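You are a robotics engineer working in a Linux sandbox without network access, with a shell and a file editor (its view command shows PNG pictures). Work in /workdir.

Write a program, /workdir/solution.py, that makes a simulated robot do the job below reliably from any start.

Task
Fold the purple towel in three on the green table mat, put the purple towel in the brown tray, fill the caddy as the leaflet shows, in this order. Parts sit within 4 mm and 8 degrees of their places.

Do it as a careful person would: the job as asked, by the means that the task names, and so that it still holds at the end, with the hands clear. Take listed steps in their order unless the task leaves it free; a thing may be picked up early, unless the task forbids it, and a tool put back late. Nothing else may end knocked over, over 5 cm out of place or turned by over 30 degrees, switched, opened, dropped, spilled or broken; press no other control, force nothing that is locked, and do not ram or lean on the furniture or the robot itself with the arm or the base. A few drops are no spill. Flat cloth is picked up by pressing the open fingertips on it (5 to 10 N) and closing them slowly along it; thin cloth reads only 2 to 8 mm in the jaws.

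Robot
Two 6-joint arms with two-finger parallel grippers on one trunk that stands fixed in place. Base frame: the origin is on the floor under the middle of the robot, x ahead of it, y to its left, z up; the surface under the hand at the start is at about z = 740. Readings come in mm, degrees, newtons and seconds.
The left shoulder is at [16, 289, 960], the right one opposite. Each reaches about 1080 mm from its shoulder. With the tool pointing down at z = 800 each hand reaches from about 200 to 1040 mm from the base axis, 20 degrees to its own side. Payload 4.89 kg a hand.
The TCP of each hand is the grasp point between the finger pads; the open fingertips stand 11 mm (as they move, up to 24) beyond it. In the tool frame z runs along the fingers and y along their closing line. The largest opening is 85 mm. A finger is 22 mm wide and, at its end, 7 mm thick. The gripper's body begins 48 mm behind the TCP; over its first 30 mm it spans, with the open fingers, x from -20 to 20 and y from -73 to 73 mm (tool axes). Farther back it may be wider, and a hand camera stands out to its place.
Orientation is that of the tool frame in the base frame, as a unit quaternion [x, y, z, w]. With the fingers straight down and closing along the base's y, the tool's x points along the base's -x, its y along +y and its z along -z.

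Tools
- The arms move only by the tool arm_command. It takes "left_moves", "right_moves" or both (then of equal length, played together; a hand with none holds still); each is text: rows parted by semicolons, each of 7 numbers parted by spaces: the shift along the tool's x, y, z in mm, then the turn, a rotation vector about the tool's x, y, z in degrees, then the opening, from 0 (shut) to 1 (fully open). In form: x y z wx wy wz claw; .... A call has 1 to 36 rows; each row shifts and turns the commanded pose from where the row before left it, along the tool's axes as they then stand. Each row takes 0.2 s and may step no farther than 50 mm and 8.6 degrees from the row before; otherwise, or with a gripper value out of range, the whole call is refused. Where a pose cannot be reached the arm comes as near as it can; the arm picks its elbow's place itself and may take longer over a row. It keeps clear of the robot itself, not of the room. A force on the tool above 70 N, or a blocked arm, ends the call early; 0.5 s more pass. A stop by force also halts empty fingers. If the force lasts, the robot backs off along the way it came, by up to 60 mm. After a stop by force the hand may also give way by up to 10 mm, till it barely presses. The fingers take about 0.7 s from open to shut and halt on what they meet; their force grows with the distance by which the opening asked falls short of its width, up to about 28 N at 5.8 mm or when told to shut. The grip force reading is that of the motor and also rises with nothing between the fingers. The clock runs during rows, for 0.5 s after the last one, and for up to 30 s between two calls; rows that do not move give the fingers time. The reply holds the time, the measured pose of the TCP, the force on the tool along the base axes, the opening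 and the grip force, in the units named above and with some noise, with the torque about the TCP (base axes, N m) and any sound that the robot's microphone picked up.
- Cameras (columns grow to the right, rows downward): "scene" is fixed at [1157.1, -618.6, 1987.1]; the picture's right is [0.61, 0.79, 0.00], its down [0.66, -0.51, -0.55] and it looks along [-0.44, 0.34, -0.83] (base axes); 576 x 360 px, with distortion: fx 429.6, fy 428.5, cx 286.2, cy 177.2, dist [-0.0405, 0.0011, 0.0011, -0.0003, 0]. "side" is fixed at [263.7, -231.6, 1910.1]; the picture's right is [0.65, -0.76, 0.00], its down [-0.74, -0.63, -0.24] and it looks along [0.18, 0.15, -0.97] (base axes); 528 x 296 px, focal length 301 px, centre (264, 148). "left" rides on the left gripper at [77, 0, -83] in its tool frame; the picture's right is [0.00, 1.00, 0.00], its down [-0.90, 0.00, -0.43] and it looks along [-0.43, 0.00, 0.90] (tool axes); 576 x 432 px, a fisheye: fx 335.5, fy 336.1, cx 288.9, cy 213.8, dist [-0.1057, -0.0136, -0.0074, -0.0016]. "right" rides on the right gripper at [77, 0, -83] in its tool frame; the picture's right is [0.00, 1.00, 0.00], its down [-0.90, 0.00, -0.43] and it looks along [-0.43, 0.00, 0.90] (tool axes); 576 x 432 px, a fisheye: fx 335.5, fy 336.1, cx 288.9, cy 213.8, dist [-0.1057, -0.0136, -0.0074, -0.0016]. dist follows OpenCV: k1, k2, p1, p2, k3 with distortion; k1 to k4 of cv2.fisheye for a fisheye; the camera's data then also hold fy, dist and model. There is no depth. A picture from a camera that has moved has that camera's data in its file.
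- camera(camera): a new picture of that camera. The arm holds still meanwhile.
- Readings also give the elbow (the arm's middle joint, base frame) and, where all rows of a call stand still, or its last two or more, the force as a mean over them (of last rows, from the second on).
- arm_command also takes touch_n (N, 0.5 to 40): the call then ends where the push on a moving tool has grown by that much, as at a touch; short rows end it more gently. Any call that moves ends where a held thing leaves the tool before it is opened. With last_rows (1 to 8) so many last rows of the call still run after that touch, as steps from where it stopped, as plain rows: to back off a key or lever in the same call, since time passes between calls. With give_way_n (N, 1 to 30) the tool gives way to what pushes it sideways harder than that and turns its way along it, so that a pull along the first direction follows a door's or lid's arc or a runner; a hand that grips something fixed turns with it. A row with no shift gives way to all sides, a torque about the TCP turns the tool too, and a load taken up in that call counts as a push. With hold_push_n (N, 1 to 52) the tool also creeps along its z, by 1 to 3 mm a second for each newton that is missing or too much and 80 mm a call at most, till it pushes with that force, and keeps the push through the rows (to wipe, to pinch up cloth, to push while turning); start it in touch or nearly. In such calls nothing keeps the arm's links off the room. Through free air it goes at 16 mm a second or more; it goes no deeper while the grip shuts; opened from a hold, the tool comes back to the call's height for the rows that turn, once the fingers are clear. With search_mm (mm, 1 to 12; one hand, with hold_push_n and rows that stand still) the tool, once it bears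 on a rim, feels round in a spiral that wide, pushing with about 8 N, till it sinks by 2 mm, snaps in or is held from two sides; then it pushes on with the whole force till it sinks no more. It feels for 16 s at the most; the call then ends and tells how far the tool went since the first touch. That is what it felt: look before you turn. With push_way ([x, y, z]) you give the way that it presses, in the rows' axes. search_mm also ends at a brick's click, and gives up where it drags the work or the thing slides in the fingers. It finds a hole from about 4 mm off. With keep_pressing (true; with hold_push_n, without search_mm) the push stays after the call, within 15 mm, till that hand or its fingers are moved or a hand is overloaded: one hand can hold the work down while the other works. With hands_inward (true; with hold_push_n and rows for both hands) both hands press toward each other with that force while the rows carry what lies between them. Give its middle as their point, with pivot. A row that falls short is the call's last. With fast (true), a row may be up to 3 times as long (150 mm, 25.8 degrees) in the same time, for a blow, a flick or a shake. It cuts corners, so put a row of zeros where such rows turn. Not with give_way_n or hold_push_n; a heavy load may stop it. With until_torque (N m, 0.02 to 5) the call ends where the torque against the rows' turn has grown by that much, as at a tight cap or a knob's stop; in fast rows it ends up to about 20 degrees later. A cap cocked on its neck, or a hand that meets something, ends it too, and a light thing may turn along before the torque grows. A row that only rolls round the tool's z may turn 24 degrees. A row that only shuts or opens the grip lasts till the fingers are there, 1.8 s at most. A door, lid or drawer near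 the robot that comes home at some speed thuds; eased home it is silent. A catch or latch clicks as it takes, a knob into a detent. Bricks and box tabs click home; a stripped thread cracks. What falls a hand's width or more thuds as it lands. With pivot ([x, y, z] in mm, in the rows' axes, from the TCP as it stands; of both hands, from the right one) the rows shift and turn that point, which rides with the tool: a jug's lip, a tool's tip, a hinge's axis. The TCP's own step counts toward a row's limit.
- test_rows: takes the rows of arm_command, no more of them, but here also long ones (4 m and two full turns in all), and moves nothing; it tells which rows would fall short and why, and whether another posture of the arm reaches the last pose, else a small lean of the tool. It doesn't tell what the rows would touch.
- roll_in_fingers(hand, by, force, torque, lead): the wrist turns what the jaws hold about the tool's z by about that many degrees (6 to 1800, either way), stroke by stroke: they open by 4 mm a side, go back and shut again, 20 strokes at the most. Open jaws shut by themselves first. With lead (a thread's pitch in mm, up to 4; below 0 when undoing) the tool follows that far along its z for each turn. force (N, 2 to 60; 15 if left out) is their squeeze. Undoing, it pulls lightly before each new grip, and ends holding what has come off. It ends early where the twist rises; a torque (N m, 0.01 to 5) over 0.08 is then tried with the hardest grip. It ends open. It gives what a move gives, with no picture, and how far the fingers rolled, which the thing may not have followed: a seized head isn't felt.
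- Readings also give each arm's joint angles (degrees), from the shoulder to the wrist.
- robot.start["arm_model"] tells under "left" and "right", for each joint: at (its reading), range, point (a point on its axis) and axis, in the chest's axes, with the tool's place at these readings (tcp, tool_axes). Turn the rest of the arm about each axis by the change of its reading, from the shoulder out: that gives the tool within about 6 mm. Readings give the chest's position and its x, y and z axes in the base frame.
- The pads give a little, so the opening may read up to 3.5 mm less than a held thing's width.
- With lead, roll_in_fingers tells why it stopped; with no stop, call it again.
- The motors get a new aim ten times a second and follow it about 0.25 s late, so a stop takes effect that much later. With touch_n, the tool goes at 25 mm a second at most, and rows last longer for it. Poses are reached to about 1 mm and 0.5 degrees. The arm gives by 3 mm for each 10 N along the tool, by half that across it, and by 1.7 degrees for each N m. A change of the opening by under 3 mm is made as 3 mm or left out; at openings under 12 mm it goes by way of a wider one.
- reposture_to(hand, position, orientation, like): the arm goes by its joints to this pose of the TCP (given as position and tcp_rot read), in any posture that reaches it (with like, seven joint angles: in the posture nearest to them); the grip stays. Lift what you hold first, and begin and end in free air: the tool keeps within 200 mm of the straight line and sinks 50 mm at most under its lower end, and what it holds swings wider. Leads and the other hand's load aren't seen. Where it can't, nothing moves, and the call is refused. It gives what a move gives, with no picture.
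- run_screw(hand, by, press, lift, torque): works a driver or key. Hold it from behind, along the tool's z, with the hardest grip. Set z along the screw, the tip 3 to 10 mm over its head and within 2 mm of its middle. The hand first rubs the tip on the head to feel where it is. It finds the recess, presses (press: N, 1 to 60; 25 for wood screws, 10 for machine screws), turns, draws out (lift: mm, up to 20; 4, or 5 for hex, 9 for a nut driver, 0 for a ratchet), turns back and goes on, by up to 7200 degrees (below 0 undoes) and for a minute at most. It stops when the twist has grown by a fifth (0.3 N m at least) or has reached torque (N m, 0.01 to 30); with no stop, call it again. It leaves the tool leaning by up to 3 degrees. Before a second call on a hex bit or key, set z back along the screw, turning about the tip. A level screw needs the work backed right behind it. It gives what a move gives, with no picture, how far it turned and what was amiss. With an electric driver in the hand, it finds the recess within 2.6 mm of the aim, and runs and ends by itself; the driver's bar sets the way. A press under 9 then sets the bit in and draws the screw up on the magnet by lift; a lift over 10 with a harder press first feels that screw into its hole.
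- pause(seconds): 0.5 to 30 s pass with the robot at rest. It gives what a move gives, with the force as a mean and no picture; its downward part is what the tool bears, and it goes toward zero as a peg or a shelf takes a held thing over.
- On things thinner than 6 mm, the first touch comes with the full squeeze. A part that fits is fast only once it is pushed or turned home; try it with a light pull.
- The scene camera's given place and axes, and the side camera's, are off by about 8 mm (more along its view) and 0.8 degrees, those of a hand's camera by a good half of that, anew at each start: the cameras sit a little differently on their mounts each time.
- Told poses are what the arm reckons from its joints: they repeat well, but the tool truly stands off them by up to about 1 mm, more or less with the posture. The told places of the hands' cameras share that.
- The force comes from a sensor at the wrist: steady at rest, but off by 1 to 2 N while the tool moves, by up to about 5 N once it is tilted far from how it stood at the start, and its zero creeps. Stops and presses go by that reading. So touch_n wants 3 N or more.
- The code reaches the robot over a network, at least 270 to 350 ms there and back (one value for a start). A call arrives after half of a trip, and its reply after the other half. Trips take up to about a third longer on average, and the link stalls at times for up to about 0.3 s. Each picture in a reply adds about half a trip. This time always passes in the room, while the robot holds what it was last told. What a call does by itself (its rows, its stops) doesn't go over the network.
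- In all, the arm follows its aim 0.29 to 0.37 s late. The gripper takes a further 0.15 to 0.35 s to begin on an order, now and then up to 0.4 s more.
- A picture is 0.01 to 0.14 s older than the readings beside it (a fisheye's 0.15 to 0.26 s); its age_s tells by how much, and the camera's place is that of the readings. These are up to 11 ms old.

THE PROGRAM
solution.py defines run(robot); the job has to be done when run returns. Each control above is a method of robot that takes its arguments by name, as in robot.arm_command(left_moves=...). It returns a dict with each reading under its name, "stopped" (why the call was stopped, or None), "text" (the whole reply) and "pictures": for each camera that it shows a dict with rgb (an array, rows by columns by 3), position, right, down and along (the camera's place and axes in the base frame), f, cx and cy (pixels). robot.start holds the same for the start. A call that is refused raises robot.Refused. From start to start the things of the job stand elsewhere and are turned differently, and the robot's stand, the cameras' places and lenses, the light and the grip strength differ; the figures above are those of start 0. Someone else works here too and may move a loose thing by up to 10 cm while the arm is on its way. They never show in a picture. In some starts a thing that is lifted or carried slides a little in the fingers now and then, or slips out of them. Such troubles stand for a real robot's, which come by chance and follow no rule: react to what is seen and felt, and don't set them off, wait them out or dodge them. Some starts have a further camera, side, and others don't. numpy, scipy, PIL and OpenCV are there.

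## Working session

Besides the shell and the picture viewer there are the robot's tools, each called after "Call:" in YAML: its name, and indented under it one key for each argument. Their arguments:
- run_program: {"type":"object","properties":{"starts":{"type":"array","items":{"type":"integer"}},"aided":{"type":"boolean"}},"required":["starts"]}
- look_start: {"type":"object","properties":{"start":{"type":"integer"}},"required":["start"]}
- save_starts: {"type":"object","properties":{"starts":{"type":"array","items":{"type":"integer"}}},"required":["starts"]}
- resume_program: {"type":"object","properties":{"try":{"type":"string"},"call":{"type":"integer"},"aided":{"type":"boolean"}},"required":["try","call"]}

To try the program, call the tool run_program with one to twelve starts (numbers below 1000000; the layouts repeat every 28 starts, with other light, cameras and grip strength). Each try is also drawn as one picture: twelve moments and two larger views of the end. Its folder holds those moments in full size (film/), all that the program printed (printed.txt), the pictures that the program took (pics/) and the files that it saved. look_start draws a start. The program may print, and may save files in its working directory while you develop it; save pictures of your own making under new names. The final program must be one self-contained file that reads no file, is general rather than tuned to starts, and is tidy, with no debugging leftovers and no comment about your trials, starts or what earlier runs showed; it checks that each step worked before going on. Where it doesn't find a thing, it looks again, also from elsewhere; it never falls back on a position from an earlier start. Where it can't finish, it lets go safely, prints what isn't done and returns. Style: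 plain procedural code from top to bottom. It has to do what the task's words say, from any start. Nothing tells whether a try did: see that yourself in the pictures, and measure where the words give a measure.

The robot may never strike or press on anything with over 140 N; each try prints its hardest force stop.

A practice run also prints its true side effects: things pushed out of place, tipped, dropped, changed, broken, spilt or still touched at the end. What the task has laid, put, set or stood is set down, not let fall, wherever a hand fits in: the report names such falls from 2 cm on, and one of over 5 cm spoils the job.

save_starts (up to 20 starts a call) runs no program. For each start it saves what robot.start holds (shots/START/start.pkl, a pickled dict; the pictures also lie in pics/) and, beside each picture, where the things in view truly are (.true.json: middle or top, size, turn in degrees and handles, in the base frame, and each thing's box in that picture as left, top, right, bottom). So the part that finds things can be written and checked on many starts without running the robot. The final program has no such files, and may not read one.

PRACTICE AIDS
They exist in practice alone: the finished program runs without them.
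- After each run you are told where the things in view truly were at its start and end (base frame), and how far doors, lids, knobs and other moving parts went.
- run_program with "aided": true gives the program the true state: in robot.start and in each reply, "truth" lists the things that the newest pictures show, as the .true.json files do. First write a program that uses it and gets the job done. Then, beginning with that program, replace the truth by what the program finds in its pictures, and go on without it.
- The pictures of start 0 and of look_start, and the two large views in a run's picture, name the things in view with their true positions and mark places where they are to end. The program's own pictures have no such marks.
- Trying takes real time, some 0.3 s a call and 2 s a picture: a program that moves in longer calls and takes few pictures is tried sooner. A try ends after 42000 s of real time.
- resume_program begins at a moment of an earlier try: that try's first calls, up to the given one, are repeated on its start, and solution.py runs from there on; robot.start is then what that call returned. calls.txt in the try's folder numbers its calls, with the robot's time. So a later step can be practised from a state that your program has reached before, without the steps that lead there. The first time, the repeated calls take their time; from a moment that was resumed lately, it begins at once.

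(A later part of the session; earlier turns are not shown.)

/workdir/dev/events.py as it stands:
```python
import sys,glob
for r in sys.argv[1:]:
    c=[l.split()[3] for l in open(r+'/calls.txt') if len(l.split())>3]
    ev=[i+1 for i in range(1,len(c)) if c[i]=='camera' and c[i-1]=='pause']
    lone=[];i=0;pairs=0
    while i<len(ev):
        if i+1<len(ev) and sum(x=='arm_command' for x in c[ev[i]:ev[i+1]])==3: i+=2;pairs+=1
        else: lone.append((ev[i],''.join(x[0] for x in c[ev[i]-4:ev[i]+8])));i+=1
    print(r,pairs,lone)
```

Call:
run_program:
  starts: [8400,8429,8458,8487,8516,8545,8574,8603,8632,8661,8690,8719]

```text
start 8400: the program ran to its end; ended at 603 s after 269 calls; force stops 0; side effects: none; picture: runs/091_start8400/film.png
truly, at the start (base frame, mm): purple towel middle [505.0, -159.0, 743.0], its own corners [[349.0, -383.0, 744.0], [647.0, -386.0, 743.0], [655.0, 56.0, 745.0], [357.0, 59.0, 742.0]], 100% lying open; green table mat top [505.0, -160.0, 740.0], turned -90.0 degrees; tray top [493.0, -528.0, 745.0], turned -85.0 degrees; white soap caddy middle [592.0, 118.0, 759.0], turned -120.0 degrees; slatted drainer middle [369.0, 251.0, 756.0], turned -54.0 degrees; pink soap middle [360.0, 48.0, 754.0], turned -88.0 degrees; small orange bottle middle [457.0, 146.0, 784.0], turned 104.0 degrees; small green bottle middle [440.0, 59.0, 757.0], turned -4.0 degrees; small blue bottle middle [620.0, 241.0, 784.0], turned -75.0 degrees; caddy board middle [504.0, 189.0, 744.0], turned -89.0 degrees; brown tray middle [493.0, -528.0, 754.0], turned -85.0 degrees; green linen box middle [660.0, 370.0, 775.0], turned -90.0 degrees; leaflet middle [873.0, -9.0, 873.0], turned -97.0 degrees; teal t-shirt middle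 [840.0, -663.0, 770.0], its own corners (two of the hem, then the upper outer ends) [[786.0, -679.0, 741.0], [798.0, -617.0, 741.0], [822.0, -567.0, 741.0], [885.0, -681.0, 741.0]], the middle of its top edge [828.0, -612.0, 773.0], 21% lying open
truly, at the end (base frame, mm): purple towel middle [494.0, -529.0, 758.0], its own corners [[332.0, -479.0, 748.0], [623.0, -443.0, 776.0], [640.0, -578.0, 757.0], [373.0, -587.0, 754.0]], 32% lying open; green table mat top [505.0, -160.0, 740.0], turned -90.0 degrees; tray top [493.0, -528.0, 745.0], turned -85.0 degrees; white soap caddy middle [592.0, 118.0, 759.0], turned -120.0 degrees; slatted drainer middle [570.0, 131.0, 765.0], turned -120.0 degrees; pink soap middle [571.0, 130.0, 782.0], turned -121.0 degrees; small orange bottle middle [644.0, 140.0, 793.0], turned 163.0 degrees; small green bottle middle [621.0, 101.0, 793.0], turned -42.0 degrees; small blue bottle middle [600.0, 62.0, 793.0], turned -137.0 degrees; brown tray middle [493.0, -528.0, 754.0], turned -85.0 degrees; green linen box middle [660.0, 370.0, 775.0], turned -90.0 degrees; caddy board middle [504.0, 189.0, 744.0], turned -89.0 degrees
Done: the towel lies folded in the tray and the caddy is filled.

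start 8429: the program ran to its end; ended at 582 s after 258 calls; force stops 0; side effects: none; picture: runs/091_start8429/film.png
truly, at the start (base frame, mm): purple towel middle [605.0, -259.0, 743.0], its own corners [[449.0, -482.0, 746.0], [747.0, -486.0, 743.0], [755.0, -44.0, 745.0], [457.0, -41.0, 743.0]], 100% lying open; green table mat top [605.0, -260.0, 740.0], turned -90.0 degrees; tray top [612.0, -629.0, 745.0], turned -99.0 degrees; white soap caddy middle [697.0, 3.0, 759.0], turned -57.0 degrees; slatted drainer middle [459.0, 175.0, 756.0], turned 110.0 degrees; pink soap middle [519.0, 27.0, 757.0], turned 114.0 degrees; small orange bottle middle [527.0, -54.0, 781.0], turned -73.0 degrees; small green bottle middle [580.0, 4.0, 784.0], turned -53.0 degrees; small blue bottle middle [605.0, 146.0, 784.0], turned 93.0 degrees; caddy board middle [601.0, 91.0, 744.0], turned -89.0 degrees; green linen box middle [760.0, 270.0, 775.0], turned -90.0 degrees; brown tray middle [612.0, -629.0, 754.0], turned -99.0 degrees
truly, at the end (base frame, mm): purple towel middle [618.0, -626.0, 758.0], its own corners [[488.0, -526.0, 766.0], [763.0, -588.0, 749.0], [748.0, -688.0, 755.0], [464.0, -656.0, 759.0]], 31% lying open; green table mat top [605.0, -260.0, 740.0], turned -90.0 degrees; tray top [612.0, -629.0, 745.0], turned -99.0 degrees; white soap caddy middle [698.0, 4.0, 759.0], turned -57.0 degrees; slatted drainer middle [678.0, -10.0, 765.0], turned 123.0 degrees; pink soap middle [678.0, -10.0, 782.0], turned 123.0 degrees; small orange bottle middle [702.0, 60.0, 793.0], turned -99.0 degrees; small green bottle middle [727.0, 23.0, 793.0], turned -34.0 degrees; small blue bottle middle [751.0, -15.0, 793.0], turned 36.0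 degrees; brown tray middle [612.0, -629.0, 754.0], turned -99.0 degrees; green linen box middle [760.0, 270.0, 775.0], turned -90.0 degrees
Done: the towel lies folded in the tray and the caddy is filled.

start 8458: the program ran to its end; ended at 545 s after 250 calls; force stops 0; side effects: none; picture: runs/091_start8458/film.png
truly, at the start (base frame, mm): purple towel middle [605.0, -159.0, 743.0], its own corners [[449.0, -383.0, 744.0], [747.0, -386.0, 743.0], [755.0, 56.0, 745.0], [457.0, 59.0, 743.0]], 100% lying open; green table mat top [605.0, -160.0, 740.0], turned -90.0 degrees; tray top [602.0, -544.0, 745.0], turned -79.0 degrees; white soap caddy middle [710.0, 136.0, 759.0], turned 154.0 degrees; slatted drainer middle [444.0, 288.0, 754.0], turned -74.0 degrees; pink soap middle [517.0, 29.0, 755.0], turned -8.0 degrees; small orange bottle middle [491.0, 98.0, 784.0], turned 84.0 degrees; small green bottle middle [586.0, 100.0, 784.0], turned -100.0 degrees; small blue bottle middle [613.0, 267.0, 784.0], turned 24.0 degrees; caddy board middle [577.0, 182.0, 744.0], turned -90.0 degrees; green linen box middle [750.0, 372.0, 775.0], turned -89.0 degrees; brown tray middle [602.0, -544.0, 754.0], turned -79.0 degrees
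truly, at the end (base frame, mm): purple towel middle [604.0, -531.0, 760.0], its own corners [[454.0, -471.0, 750.0], [734.0, -455.0, 749.0], [751.0, -548.0, 755.0], [463.0, -602.0, 757.0]], 30% lying open; green table mat top [605.0, -160.0, 740.0], turned -90.0 degrees; tray top [602.0, -544.0, 745.0], turned -79.0 degrees; white soap caddy middle [710.0, 135.0, 759.0], turned 154.0 degrees; slatted drainer middle [722.0, 158.0, 765.0], turned -26.0 degrees; pink soap middle [721.0, 158.0, 782.0], turned -26.0 degrees; small orange bottle middle [736.0, 86.0, 793.0], turned 89.0 degrees; small green bottle middle [696.0, 105.0, 793.0], turned -110.0 degrees; small blue bottle middle [655.0, 124.0, 793.0], turned 13.0 degrees; brown tray middle [602.0, -544.0, 754.0], turned -79.0 degrees; green linen box middle [750.0, 372.0, 775.0], turned -89.0 degrees; caddy board middle [577.0, 182.0, 744.0], turned -90.0 degrees
Done: the towel lies folded in the tray and the caddy is filled.

start 8487: the program ran to its end; ended at 643 s after 327 calls; force stops 0; side effects: none; picture: runs/091_start8487/film.png
truly, at the start (base frame, mm): purple towel middle [505.0, -259.0, 743.0], its own corners [[349.0, -483.0, 744.0], [647.0, -486.0, 743.0], [655.0, -44.0, 745.0], [357.0, -41.0, 742.0]], 100% lying open; green table mat top [505.0, -260.0, 740.0], turned -90.0 degrees; tray top [499.0, -623.0, 745.0], turned -95.0 degrees; white soap caddy middle [624.0, 20.0, 759.0], turned 58.0 degrees; slatted drainer middle [353.0, 144.0, 756.0], turned -124.0 degrees; pink soap middle [358.0, -66.0, 754.0], turned -165.0 degrees; small orange bottle middle [481.0, 88.0, 784.0], turned -113.0 degrees; small green bottle middle [449.0, -72.0, 781.0], turned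 -1.0 degrees; small blue bottle middle [450.0, 147.0, 784.0], turned -90.0 degrees; caddy board middle [490.0, 85.0, 744.0], turned -90.0 degrees; green linen box middle [666.0, 261.0, 775.0], turned -90.0 degrees; brown tray middle [499.0, -623.0, 754.0], turned -95.0 degrees; leaflet middle [866.0, -126.0, 873.0], turned -93.0 degrees
truly, at the end (base frame, mm): purple towel middle [496.0, -618.0, 758.0], its own corners [[354.0, -544.0, 748.0], [647.0, -571.0, 777.0], [626.0, -695.0, 757.0], [368.0, -649.0, 754.0]], 31% lying open; green table mat top [505.0, -260.0, 740.0], turned -90.0 degrees; tray top [499.0, -623.0, 745.0], turned -95.0 degrees; white soap caddy middle [623.0, 21.0, 759.0], turned 58.0 degrees; slatted drainer middle [644.0, 7.0, 765.0], turned -122.0 degrees; pink soap middle [644.0, 9.0, 782.0], turned -122.0 degrees; small orange bottle middle [570.0, 1.0, 793.0], turned -55.0 degrees; small green bottle middle [594.0, 38.0, 793.0], turned 12.0 degrees; small blue bottle middle [619.0, 77.0, 793.0], turned -32.0 degrees; brown tray middle [499.0, -623.0, 754.0], turned -95.0 degrees; green linen box middle [666.0, 261.0, 775.0], turned -90.0 degrees
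Done: the towel lies folded in the tray and the caddy is filled.

start 8516: the program ran to its end; ended at 573 s after 262 calls; force stops 0; side effects: none; picture: runs/091_start8516/film.png
truly, at the start (base frame, mm): purple towel middle [455.0, -109.0, 743.0], its own corners [[299.0, -333.0, 744.0], [597.0, -336.0, 743.0], [605.0, 106.0, 745.0], [307.0, 109.0, 743.0]], 100% lying open; green table mat top [455.0, -110.0, 740.0], turned -90.0 degrees; tray top [467.0, -511.0, 745.0], turned -85.0 degrees; white soap caddy middle [556.0, 181.0, 759.0], turned 33.0 degrees; slatted drainer middle [390.0, 312.0, 756.0], turned -46.0 degrees; pink soap middle [311.0, 112.0, 756.0], turned -124.0 degrees; small orange bottle middle [401.0, 86.0, 781.0], turned -176.0 degrees; small green bottle middle [407.0, 228.0, 784.0], turned -164.0 degrees; small blue bottle middle [466.0, 313.0, 784.0], turned 79.0 degrees; caddy board middle [434.0, 234.0, 744.0], turned -88.0 degrees; green linen box middle [610.0, 420.0, 775.0], turned -90.0 degrees; brown tray middle [467.0, -511.0, 754.0], turned -85.0 degrees; leaflet middle [826.0, -36.0, 873.0], turned -97.0 degrees; teal t-shirt middle [790.0, -613.0, 770.0], its own corners (two of the hem, then the upper outer ends) [[736.0, -629.0, 741.0], [749.0, -566.0, 741.0], [772.0, -517.0, 741.0], [835.0, -630.0, 741.0]], the middle of its top edge [778.0, -562.0, 773.0], 21% lying open
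truly, at the end (base frame, mm): purple towel middle [465.0, -526.0, 759.0], its own corners [[311.0, -475.0, 748.0], [607.0, -450.0, 771.0], [610.0, -578.0, 755.0], [324.0, -568.0, 755.0]], 30% lying open; green table mat top [455.0, -110.0, 740.0], turned -90.0 degrees; tray top [467.0, -511.0, 745.0], turned -85.0 degrees; white soap caddy middle [556.0, 182.0, 759.0], turned 33.0 degrees; slatted drainer middle [569.0, 161.0, 765.0], turned 32.0 degrees; pink soap middle [570.0, 161.0, 782.0], turned -147.0 degrees; small orange bottle middle [500.0, 186.0, 793.0], turned -128.0 degrees; small green bottle middle [537.0, 211.0, 793.0], turned -161.0 degrees; small blue bottle middle [576.0, 234.0, 793.0], turned 113.0 degrees; brown tray middle [467.0, -511.0, 754.0], turned -85.0 degrees; green linen box middle [610.0, 420.0, 775.0], turned -90.0 degrees; caddy board middle [434.0, 234.0, 744.0], turned -88.0 degrees; banded pack of pillowcases middle [378.0, -886.0, 967.0], turned 179.0 degrees; banded pack of pillowcases middle [378.0, -886.0, 932.0], turned -178.0 degrees; banded pack of pillowcases middle [378.0, -886.0, 897.0], turned -178.0 degrees; teal t-shirt middle [790.0, -613.0, 770.0], its own corners (two of the hem, then the upper outer ends) [[736.0, -629.0, 741.0], [749.0, -566.0, 741.0], [772.0, -517.0, 741.0], [835.0, -630.0, 741.0]], the middle of its top edge [778.0, -562.0, 773.0], 21% lying open
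Done: the towel lies folded in the tray and the caddy is filled.

start 8545: the program ran to its end; ended at 494 s after 214 calls; force stops 0; side effects: none; picture: runs/091_start8545/film.png
truly, at the start (base frame, mm): purple towel middle [405.0, -209.0, 743.0], its own corners [[249.0, -433.0, 744.0], [547.0, -436.0, 743.0], [555.0, 6.0, 745.0], [257.0, 9.0, 743.0]], 100% lying open; green table mat top [405.0, -210.0, 740.0], turned -90.0 degrees; tray top [396.0, -591.0, 745.0], turned -82.0 degrees; white soap caddy middle [511.0, 142.0, 759.0], turned -90.0 degrees; slatted drainer middle [268.0, 227.0, 753.0], turned 175.0 degrees; pink soap middle [316.0, 119.0, 757.0], turned -14.0 degrees; small orange bottle middle [419.0, 33.0, 776.0], turned 156.0 degrees; small green bottle middle [338.0, 39.0, 776.0], turned 112.0 degrees; small blue bottle middle [342.0, 222.0, 784.0], turned 63.0 degrees; leaflet middle [745.0, -185.0, 873.0], turned -105.0 degrees; brown tray middle [396.0, -591.0, 754.0], turned -82.0 degrees; caddy board middle [419.0, 142.0, 744.0], turned -90.0 degrees; green linen box middle [560.0, 320.0, 775.0], turned -90.0 degrees
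truly, at the end (base frame, mm): purple towel middle [391.0, -595.0, 758.0], its own corners [[230.0, -555.0, 748.0], [519.0, -505.0, 779.0], [539.0, -632.0, 756.0], [254.0, -667.0, 753.0]], 33% lying open; green table mat top [405.0, -210.0, 740.0], turned -90.0 degrees; tray top [396.0, -591.0, 745.0], turned -82.0 degrees; white soap caddy middle [512.0, 142.0, 759.0], turned -90.0 degrees; slatted drainer middle [488.0, 142.0, 765.0], turned 90.0 degrees; pink soap middle [487.0, 142.0, 782.0], turned -90.0 degrees; small orange bottle middle [546.0, 187.0, 793.0], turned 97.0 degrees; small green bottle middle [547.0, 142.0, 793.0], turned 113.0 degrees; small blue bottle middle [546.0, 97.0, 793.0], turned 7.0 degrees; brown tray middle [396.0, -591.0, 754.0], turned -82.0 degrees; green linen box middle [560.0, 320.0, 775.0], turned -90.0 degrees; caddy board middle [419.0, 142.0, 744.0], turned -90.0 degrees; leaflet middle [745.0, -185.0, 873.0], turned -105.0 degrees
Done: the towel lies folded in the tray and the caddy is filled.

start 8574: the program ran to its end; ended at 608 s after 340 calls; force stops 0; side effects: none; picture: runs/091_start8574/film.png
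truly, at the start (base frame, mm): purple towel middle [605.0, -209.0, 743.0], its own corners [[449.0, -433.0, 744.0], [747.0, -436.0, 743.0], [755.0, 6.0, 745.0], [457.0, 9.0, 743.0]], 100% lying open; green table mat top [605.0, -210.0, 740.0], turned -90.0 degrees; tray top [603.0, -614.0, 745.0], turned -103.0 degrees; white soap caddy middle [715.0, 124.0, 759.0], turned 169.0 degrees; slatted drainer middle [529.0, 228.0, 756.0], turned -74.0 degrees; pink soap middle [511.0, 109.0, 757.0], turned 172.0 degrees; small orange bottle middle [596.0, 89.0, 784.0], turned -74.0 degrees; small green bottle middle [632.0, -19.0, 781.0], turned -116.0 degrees; small blue bottle middle [445.0, 50.0, 776.0], turned -146.0 degrees; brown tray middle [603.0, -614.0, 754.0], turned -103.0 degrees; caddy board middle [638.0, 142.0, 744.0], turned -91.0 degrees; green linen box middle [732.0, 324.0, 775.0], turned -88.0 degrees
truly, at the end (base frame, mm): purple towel middle [609.0, -619.0, 757.0], its own corners [[473.0, -519.0, 768.0], [761.0, -584.0, 748.0], [747.0, -677.0, 754.0], [455.0, -643.0, 750.0]], 32% lying open; green table mat top [605.0, -210.0, 740.0], turned -90.0 degrees; tray top [603.0, -614.0, 745.0], turned -103.0 degrees; white soap caddy middle [715.0, 124.0, 759.0], turned 169.0 degrees; slatted drainer middle [721.0, 149.0, 765.0], turned -11.0 degrees; pink soap middle [719.0, 148.0, 782.0], turned 169.0 degrees; small orange bottle middle [752.0, 83.0, 793.0], turned -68.0 degrees; small green bottle middle [708.0, 90.0, 793.0], turned -153.0 degrees; small blue bottle middle [664.0, 99.0, 793.0], turned 140.0 degrees; brown tray middle [603.0, -614.0, 754.0], turned -103.0 degrees; green linen box middle [732.0, 324.0, 775.0], turned -88.0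 degrees
Done: the towel lies folded in the tray and the caddy is filled.

start 8603: the program ran to its end; ended at 607 s after 299 calls; force stops 0; side effects: none; picture: runs/091_start8603/film.png
truly, at the start (base frame, mm): purple towel middle [555.0, -159.0, 743.0], its own corners [[399.0, -383.0, 744.0], [697.0, -386.0, 743.0], [705.0, 56.0, 745.0], [407.0, 59.0, 743.0]], 100% lying open; green table mat top [555.0, -160.0, 740.0], turned -90.0 degrees; tray top [545.0, -574.0, 745.0], turned -96.0 degrees; white soap caddy middle [688.0, 199.0, 759.0], turned 37.0 degrees; slatted drainer middle [395.0, 196.0, 756.0], turned -4.0 degrees; pink soap middle [422.0, 130.0, 757.0], turned 0.0 degrees; small orange bottle middle [439.0, 47.0, 781.0], turned -119.0 degrees; small green bottle middle [608.0, 26.0, 781.0], turned 111.0 degrees; small blue bottle middle [335.0, 267.0, 753.0], turned 88.0 degrees; caddy board middle [540.0, 185.0, 744.0], turned -90.0 degrees; green linen box middle [710.0, 370.0, 775.0], turned -90.0 degrees; brown tray middle [545.0, -574.0, 754.0], turned -96.0 degrees; leaflet middle [926.0, -66.0, 873.0], turned -97.0 degrees
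truly, at the end (base frame, mm): purple towel middle [542.0, -579.0, 758.0], its own corners [[395.0, -506.0, 748.0], [689.0, -522.0, 779.0], [677.0, -653.0, 756.0], [408.0, -617.0, 755.0]], 31% lying open; green table mat top [555.0, -160.0, 740.0], turned -90.0 degrees; tray top [545.0, -574.0, 745.0], turned -96.0 degrees; white soap caddy middle [687.0, 200.0, 759.0], turned 37.0 degrees; slatted drainer middle [703.0, 180.0, 765.0], turned 37.0 degrees; pink soap middle [702.0, 181.0, 782.0], turned 38.0 degrees; small orange bottle middle [631.0, 200.0, 793.0], turned -82.0 degrees; small green bottle middle [667.0, 227.0, 793.0], turned 100.0 degrees; small blue bottle middle [703.0, 255.0, 793.0], turned -63.0 degrees; brown tray middle [545.0, -574.0, 754.0], turned -96.0 degrees; green linen box middle [710.0, 370.0, 775.0], turned -90.0 degrees; caddy board middle [540.0, 185.0, 744.0], turned -90.0 degrees
Done: the towel lies folded in the tray and the caddy is filled.

start 8632: the program ran to its end; ended at 642 s after 289 calls; force stops 0; side effects: none; picture: runs/091_start8632/film.png
truly, at the start (base frame, mm): purple towel middle [554.0, -159.0, 746.0], its own corners [[405.0, -375.0, 771.0], [694.0, -387.0, 743.0], [703.0, 56.0, 744.0], [410.0, 51.0, 756.0]], 99% lying open; green table mat top [555.0, -160.0, 740.0], turned -90.0 degrees; tray top [565.0, -483.0, 745.0], turned -105.0 degrees; white soap caddy middle [658.0, 169.0, 759.0], turned -91.0 degrees; slatted drainer middle [403.0, 252.0, 753.0], turned -91.0 degrees; pink soap middle [451.0, 27.0, 749.0], turned -134.0 degrees; small orange bottle middle [575.0, 35.0, 758.0], turned -3.0 degrees; small green bottle middle [493.0, 131.0, 784.0], turned 1.0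 degrees; small blue bottle middle [504.0, 229.0, 784.0], turned -136.0 degrees; brown tray middle [565.0, -483.0, 754.0], turned -105.0 degrees; caddy board middle [557.0, 172.0, 744.0], turned -91.0 degrees; green linen box middle [688.0, 373.0, 775.0], turned -89.0 degrees; leaflet middle [916.0, -50.0, 873.0], turned -84.0 degrees; teal t-shirt middle [890.0, -663.0, 770.0], its own corners (two of the hem, then the upper outer ends) [[836.0, -679.0, 741.0], [849.0, -616.0, 741.0], [872.0, -567.0, 741.0], [935.0, -680.0, 741.0]], the middle of its top edge [878.0, -612.0, 773.0], 21% lying open
truly, at the end (base frame, mm): purple towel middle [560.0, -493.0, 758.0], its own corners [[426.0, -412.0, 748.0], [714.0, -466.0, 779.0], [681.0, -582.0, 755.0], [407.0, -496.0, 753.0]], 31% lying open; green table mat top [555.0, -160.0, 740.0], turned -90.0 degrees; tray top [565.0, -483.0, 745.0], turned -105.0 degrees; white soap caddy middle [658.0, 169.0, 759.0], turned -91.0 degrees; slatted drainer middle [634.0, 170.0, 765.0], turned -91.0 degrees; pink soap middle [634.0, 171.0, 782.0], turned -91.0 degrees; small orange bottle middle [692.0, 213.0, 793.0], turned -94.0 degrees; small green bottle middle [693.0, 169.0, 793.0], turned 0.0 degrees; small blue bottle middle [692.0, 124.0, 793.0], turned 165.0 degrees; brown tray middle [565.0, -483.0, 754.0], turned -105.0 degrees; green linen box middle [688.0, 373.0, 775.0], turned -89.0 degrees; caddy board middle [557.0, 172.0, 744.0], turned -91.0 degrees
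Done: the towel lies folded in the tray and the caddy is filled.

start 8661: the program ran to its end; ended at 607 s after 262 calls; force stops 0; side effects: none; picture: runs/091_start8661/film.png
truly, at the start (base frame, mm): purple towel middle [505.0, -259.0, 743.0], its own corners [[349.0, -483.0, 744.0], [647.0, -486.0, 743.0], [655.0, -44.0, 745.0], [357.0, -41.0, 743.0]], 100% lying open; green table mat top [505.0, -260.0, 740.0], turned -90.0 degrees; tray top [506.0, -647.0, 745.0], turned -94.0 degrees; white soap caddy middle [623.0, 44.0, 759.0], turned -151.0 degrees; slatted drainer middle [337.0, 150.0, 755.0], turned -64.0 degrees; pink soap middle [361.0, -9.0, 756.0], turned -79.0 degrees; small orange bottle middle [485.0, 66.0, 784.0], turned 16.0 degrees; small green bottle middle [453.0, -68.0, 757.0], turned -16.0 degrees; small blue bottle middle [355.0, 56.0, 784.0], turned -67.0 degrees; caddy board middle [491.0, 78.0, 744.0], turned -94.0 degrees; brown tray middle [506.0, -647.0, 754.0], turned -94.0 degrees; green linen box middle [660.0, 270.0, 775.0], turned -90.0 degrees; leaflet middle [866.0, -149.0, 873.0], turned -80.0 degrees
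truly, at the end (base frame, mm): purple towel middle [500.0, -646.0, 758.0], its own corners [[350.0, -573.0, 748.0], [643.0, -582.0, 779.0], [638.0, -713.0, 756.0], [352.0, -677.0, 751.0]], 33% lying open; green table mat top [505.0, -260.0, 740.0], turned -90.0 degrees; tray top [506.0, -647.0, 745.0], turned -94.0 degrees; white soap caddy middle [623.0, 43.0, 759.0], turned -151.0 degrees; slatted drainer middle [611.0, 65.0, 765.0], turned -151.0 degrees; pink soap middle [611.0, 65.0, 782.0], turned -151.0 degrees; small orange bottle middle [680.0, 36.0, 793.0], turned 44.0 degrees; small green bottle middle [640.0, 13.0, 793.0], turned -141.0 degrees; small blue bottle middle [601.0, -8.0, 793.0], turned -39.0 degrees; brown tray middle [506.0, -647.0, 754.0], turned -94.0 degrees; green linen box middle [660.0, 270.0, 775.0], turned -90.0 degrees
Done: the towel lies folded in the tray and the caddy is filled.

start 8690: the program ran to its end; ended at 671 s after 299 calls; force stops 0; side effects: none; picture: runs/091_start8690/film.png
truly, at the start (base frame, mm): purple towel middle [555.0, -159.0, 743.0], its own corners [[399.0, -383.0, 744.0], [697.0, -386.0, 743.0], [705.0, 56.0, 745.0], [407.0, 59.0, 743.0]], 100% lying open; green table mat top [555.0, -160.0, 740.0], turned -90.0 degrees; tray top [579.0, -542.0, 745.0], turned -84.0 degrees; white soap caddy middle [674.0, 206.0, 759.0], turned -159.0 degrees; slatted drainer middle [386.0, 88.0, 753.0], turned -77.0 degrees; pink soap middle [534.0, 27.0, 755.0], turned 73.0 degrees; small orange bottle middle [461.0, 115.0, 761.0], turned 4.0 degrees; small green bottle middle [543.0, 100.0, 784.0], turned -172.0 degrees; small blue bottle middle [455.0, 315.0, 753.0], turned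 0.0 degrees; caddy board middle [540.0, 185.0, 744.0], turned -90.0 degrees; brown tray middle [579.0, -542.0, 754.0], turned -84.0 degrees; green linen box middle [693.0, 376.0, 775.0], turned -90.0 degrees
truly, at the end (base frame, mm): purple towel middle [578.0, -539.0, 758.0], its own corners [[417.0, -505.0, 748.0], [704.0, -445.0, 777.0], [723.0, -585.0, 757.0], [440.0, -598.0, 753.0]], 32% lying open; green table mat top [555.0, -160.0, 740.0], turned -90.0 degrees; tray top [579.0, -542.0, 745.0], turned -84.0 degrees; white soap caddy middle [674.0, 205.0, 759.0], turned -160.0 degrees; slatted drainer middle [665.0, 228.0, 765.0], turned -160.0 degrees; pink soap middle [665.0, 229.0, 782.0], turned 20.0 degrees; small orange bottle middle [729.0, 189.0, 793.0], turned 65.0 degrees; small green bottle middle [687.0, 174.0, 793.0], turned 177.0 degrees; small blue bottle middle [644.0, 158.0, 793.0], turned 48.0 degrees; brown tray middle [579.0, -542.0, 754.0], turned -84.0 degrees; green linen box middle [693.0, 376.0, 775.0], turned -90.0 degrees; caddy board middle [540.0, 185.0, 744.0], turned -90.0 degrees
Done: the towel lies folded in the tray and the caddy is filled.

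start 8719: the program ran to its end; ended at 490 s after 239 calls; force stops 0; side effects: none; picture: runs/091_start8719/film.png
truly, at the start (base frame, mm): purple towel middle [555.0, -159.0, 743.0], its own corners [[399.0, -383.0, 744.0], [697.0, -386.0, 743.0], [705.0, 56.0, 745.0], [407.0, 59.0, 743.0]], 100% lying open; green table mat top [555.0, -160.0, 740.0], turned -90.0 degrees; tray top [551.0, -565.0, 745.0], turned -80.0 degrees; white soap caddy middle [674.0, 181.0, 759.0], turned 127.0 degrees; slatted drainer middle [380.0, 267.0, 753.0], turned 5.0 degrees; pink soap middle [446.0, 130.0, 757.0], turned -4.0 degrees; small orange bottle middle [538.0, 38.0, 781.0], turned -50.0 degrees; small green bottle middle [558.0, 134.0, 784.0], turned -10.0 degrees; small blue bottle middle [500.0, 247.0, 784.0], turned -90.0 degrees; caddy board middle [540.0, 185.0, 744.0], turned -90.0 degrees; brown tray middle [551.0, -565.0, 754.0], turned -80.0 degrees; green linen box middle [714.0, 365.0, 775.0], turned -89.0 degrees
truly, at the end (base frame, mm): purple towel middle [549.0, -570.0, 760.0], its own corners [[385.0, -560.0, 748.0], [664.0, -472.0, 776.0], [694.0, -605.0, 760.0], [414.0, -637.0, 755.0]], 31% lying open; green table mat top [555.0, -160.0, 740.0], turned -90.0 degrees; tray top [551.0, -565.0, 745.0], turned -80.0 degrees; white soap caddy middle [674.0, 181.0, 759.0], turned 127.0 degrees; slatted drainer middle [693.0, 197.0, 765.0], turned -53.0 degrees; pink soap middle [694.0, 196.0, 782.0], turned -53.0 degrees; small orange bottle middle [674.0, 126.0, 793.0], turned -103.0 degrees; small green bottle middle [647.0, 160.0, 793.0], turned -2.0 degrees; small blue bottle middle [620.0, 197.0, 793.0], turned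 -97.0 degrees; brown tray middle [551.0, -565.0, 754.0], turned -80.0 degrees; green linen box middle [714.0, 365.0, 775.0], turned -89.0 degrees; caddy board middle [540.0, 185.0, 744.0], turned -90.0 degrees
Done: the towel lies folded in the tray and the caddy is filled.
```

```bash
cd /workdir && ls runs | tail -15 && python3 dev/events.py runs/091_* ; md5sum solution.py; wc -l solution.py; grep -n "DEV" solution.py | head
```

```text
090_start5279
090_start5395
090_start7072
091_start8400
091_start8429
091_start8458
091_start8487
091_start8516
091_start8545
091_start8574
091_start8603
091_start8632
091_start8661
091_start8690
091_start8719
runs/091_start8400 7 [(96, 'aapcapaaacac'), (127, 'aapcapaaaapa')]
runs/091_start8429 6 [(74, 'aapcapaaacaa'), (115, 'aapcapaaaapa')]
runs/091_start8458 6 [(108, 'aapcapaaaapa')]
runs/091_start8487 7 [(186, 'aapcapaaaapa')]
runs/091_start8516 7 [(116, 'aapcapaaaapa')]
runs/091_start8545 5 [(72, 'aapcapaaaapa')]
runs/091_start8574 7 [(114, 'aapccapaaaca'), (153, 'aapcapaaaapa')]
runs/091_start8603 9 [(106, 'aapcapaaaapa')]
runs/091_start8632 7 [(146, 'aapcapaaaaap')]
runs/091_start8661 7 [(89, 'aapcapaaacac'), (120, 'aapcapaaaaap')]
runs/091_start8690 9 []
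runs/091_start8719 6 [(85, 'aapcapaaaapa')]
67ac63958880d9830fbd0c42a74dbcc7  solution.py
1643 solution.py
```

```bash
cd /workdir && d=$(ls -d runs/091_* | head -1); ls $d; ls $d/film; ls $d/pics | tail -8; cat $d/printed.txt; cat dev/mont.py; cat dev/chk.py
```

```text
calls.txt
film
film.png
pics
printed.txt
solution.py
00_0s.png
01_28s.png
02_55s.png
03_87s.png
04_114s.png
05_150s.png
06_195s.png
07_245s.png
08_305s.png
09_398s.png
10_499s.png
11_603s.png
298_left.json
298_left.png
303_left.json
303_left.png
311_left.json
311_left.png
313_left.json
313_left.png
Done: the towel lies folded in the tray and the caddy is filled.
import sys,cv2,numpy as np
out,cols,scale=sys.argv[1],int(sys.argv[2]),float(sys.argv[3])
ims=[]
for f in sys.argv[4:]:
    im=cv2.imread(f)
    im=cv2.resize(im,None,fx=scale,fy=scale,interpolation=cv2.INTER_AREA if scale<1 else cv2.INTER_CUBIC)
    cv2.putText(im,f[-34:],(2,12),0,0.4,(0,255,255),1)
    ims.append(im)
h=max(i.shape[0] for i in ims);w=max(i.shape[1] for i in ims)
rows=(len(ims)+cols-1)//cols
M=np.zeros((rows*h,cols*w,3),np.uint8)
for k,i in enumerate(ims): M[k//cols*h:k//cols*h+i.shape[0],k%cols*w:k%cols*w+i.shape[1]]=i
cv2.imwrite(out,M)
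import sys, numpy as np
from scipy.optimize import least_squares
from scipy.spatial.transform import Rotation as Ro
# rows: start  caddy(x y z yaw) drainer(x y z yaw) soap(x y z yaw) orange(xyz) green(xyz) blue(xyz)
N=np.array([[0,-25,6],[0,-25,23],[-45,34,34],[0,34,34],[45,34,34.]])
for line in sys.stdin:
    v=list(map(float,line.split()))
    if not v: continue
    c,yaw=np.array(v[1:4]),v[4]
    P=np.array([v[5:8],v[9:12],v[13:16],v[16:19],v[19:22]])-c
    f=lambda t:((P@(Ro.from_rotvec([t[0],t[1],0],degrees=True)*Ro.from_euler('z',yaw,degrees=True)).as_matrix())-N)
    t=least_squares(lambda t:f(t)[:,2],[0,0]).x
    e=np.linalg.norm(f(t),axis=1)
    print(int(v[0]),'tilt %.1f'%np.hypot(*t),'err',e.round(1),'yaw',[(a-yaw+90)%180-90 for a in (v[8],v[12])])
```

```bash
cd /workdir && fs=""; for d in runs/091_*; do fs="$fs $(ls $d/film/*.png | tail -1)"; done; python3 dev/mont.py /tmp/end091.png 3 1 $fs; fs=""; for d in runs/091_*; do fs="$fs $(ls $d/pics/*.png | grep -E 'left|right' | tail -1)"; done; python3 dev/mont.py /tmp/hand091.png 4 0.8 $fs; python3 -c "
import cv2
print(cv2.imread('/tmp/end091.png').shape, cv2.imread('/tmp/hand091.png').shape)"
```

```text
(1600, 1920, 3) (1038, 1844, 3)
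```

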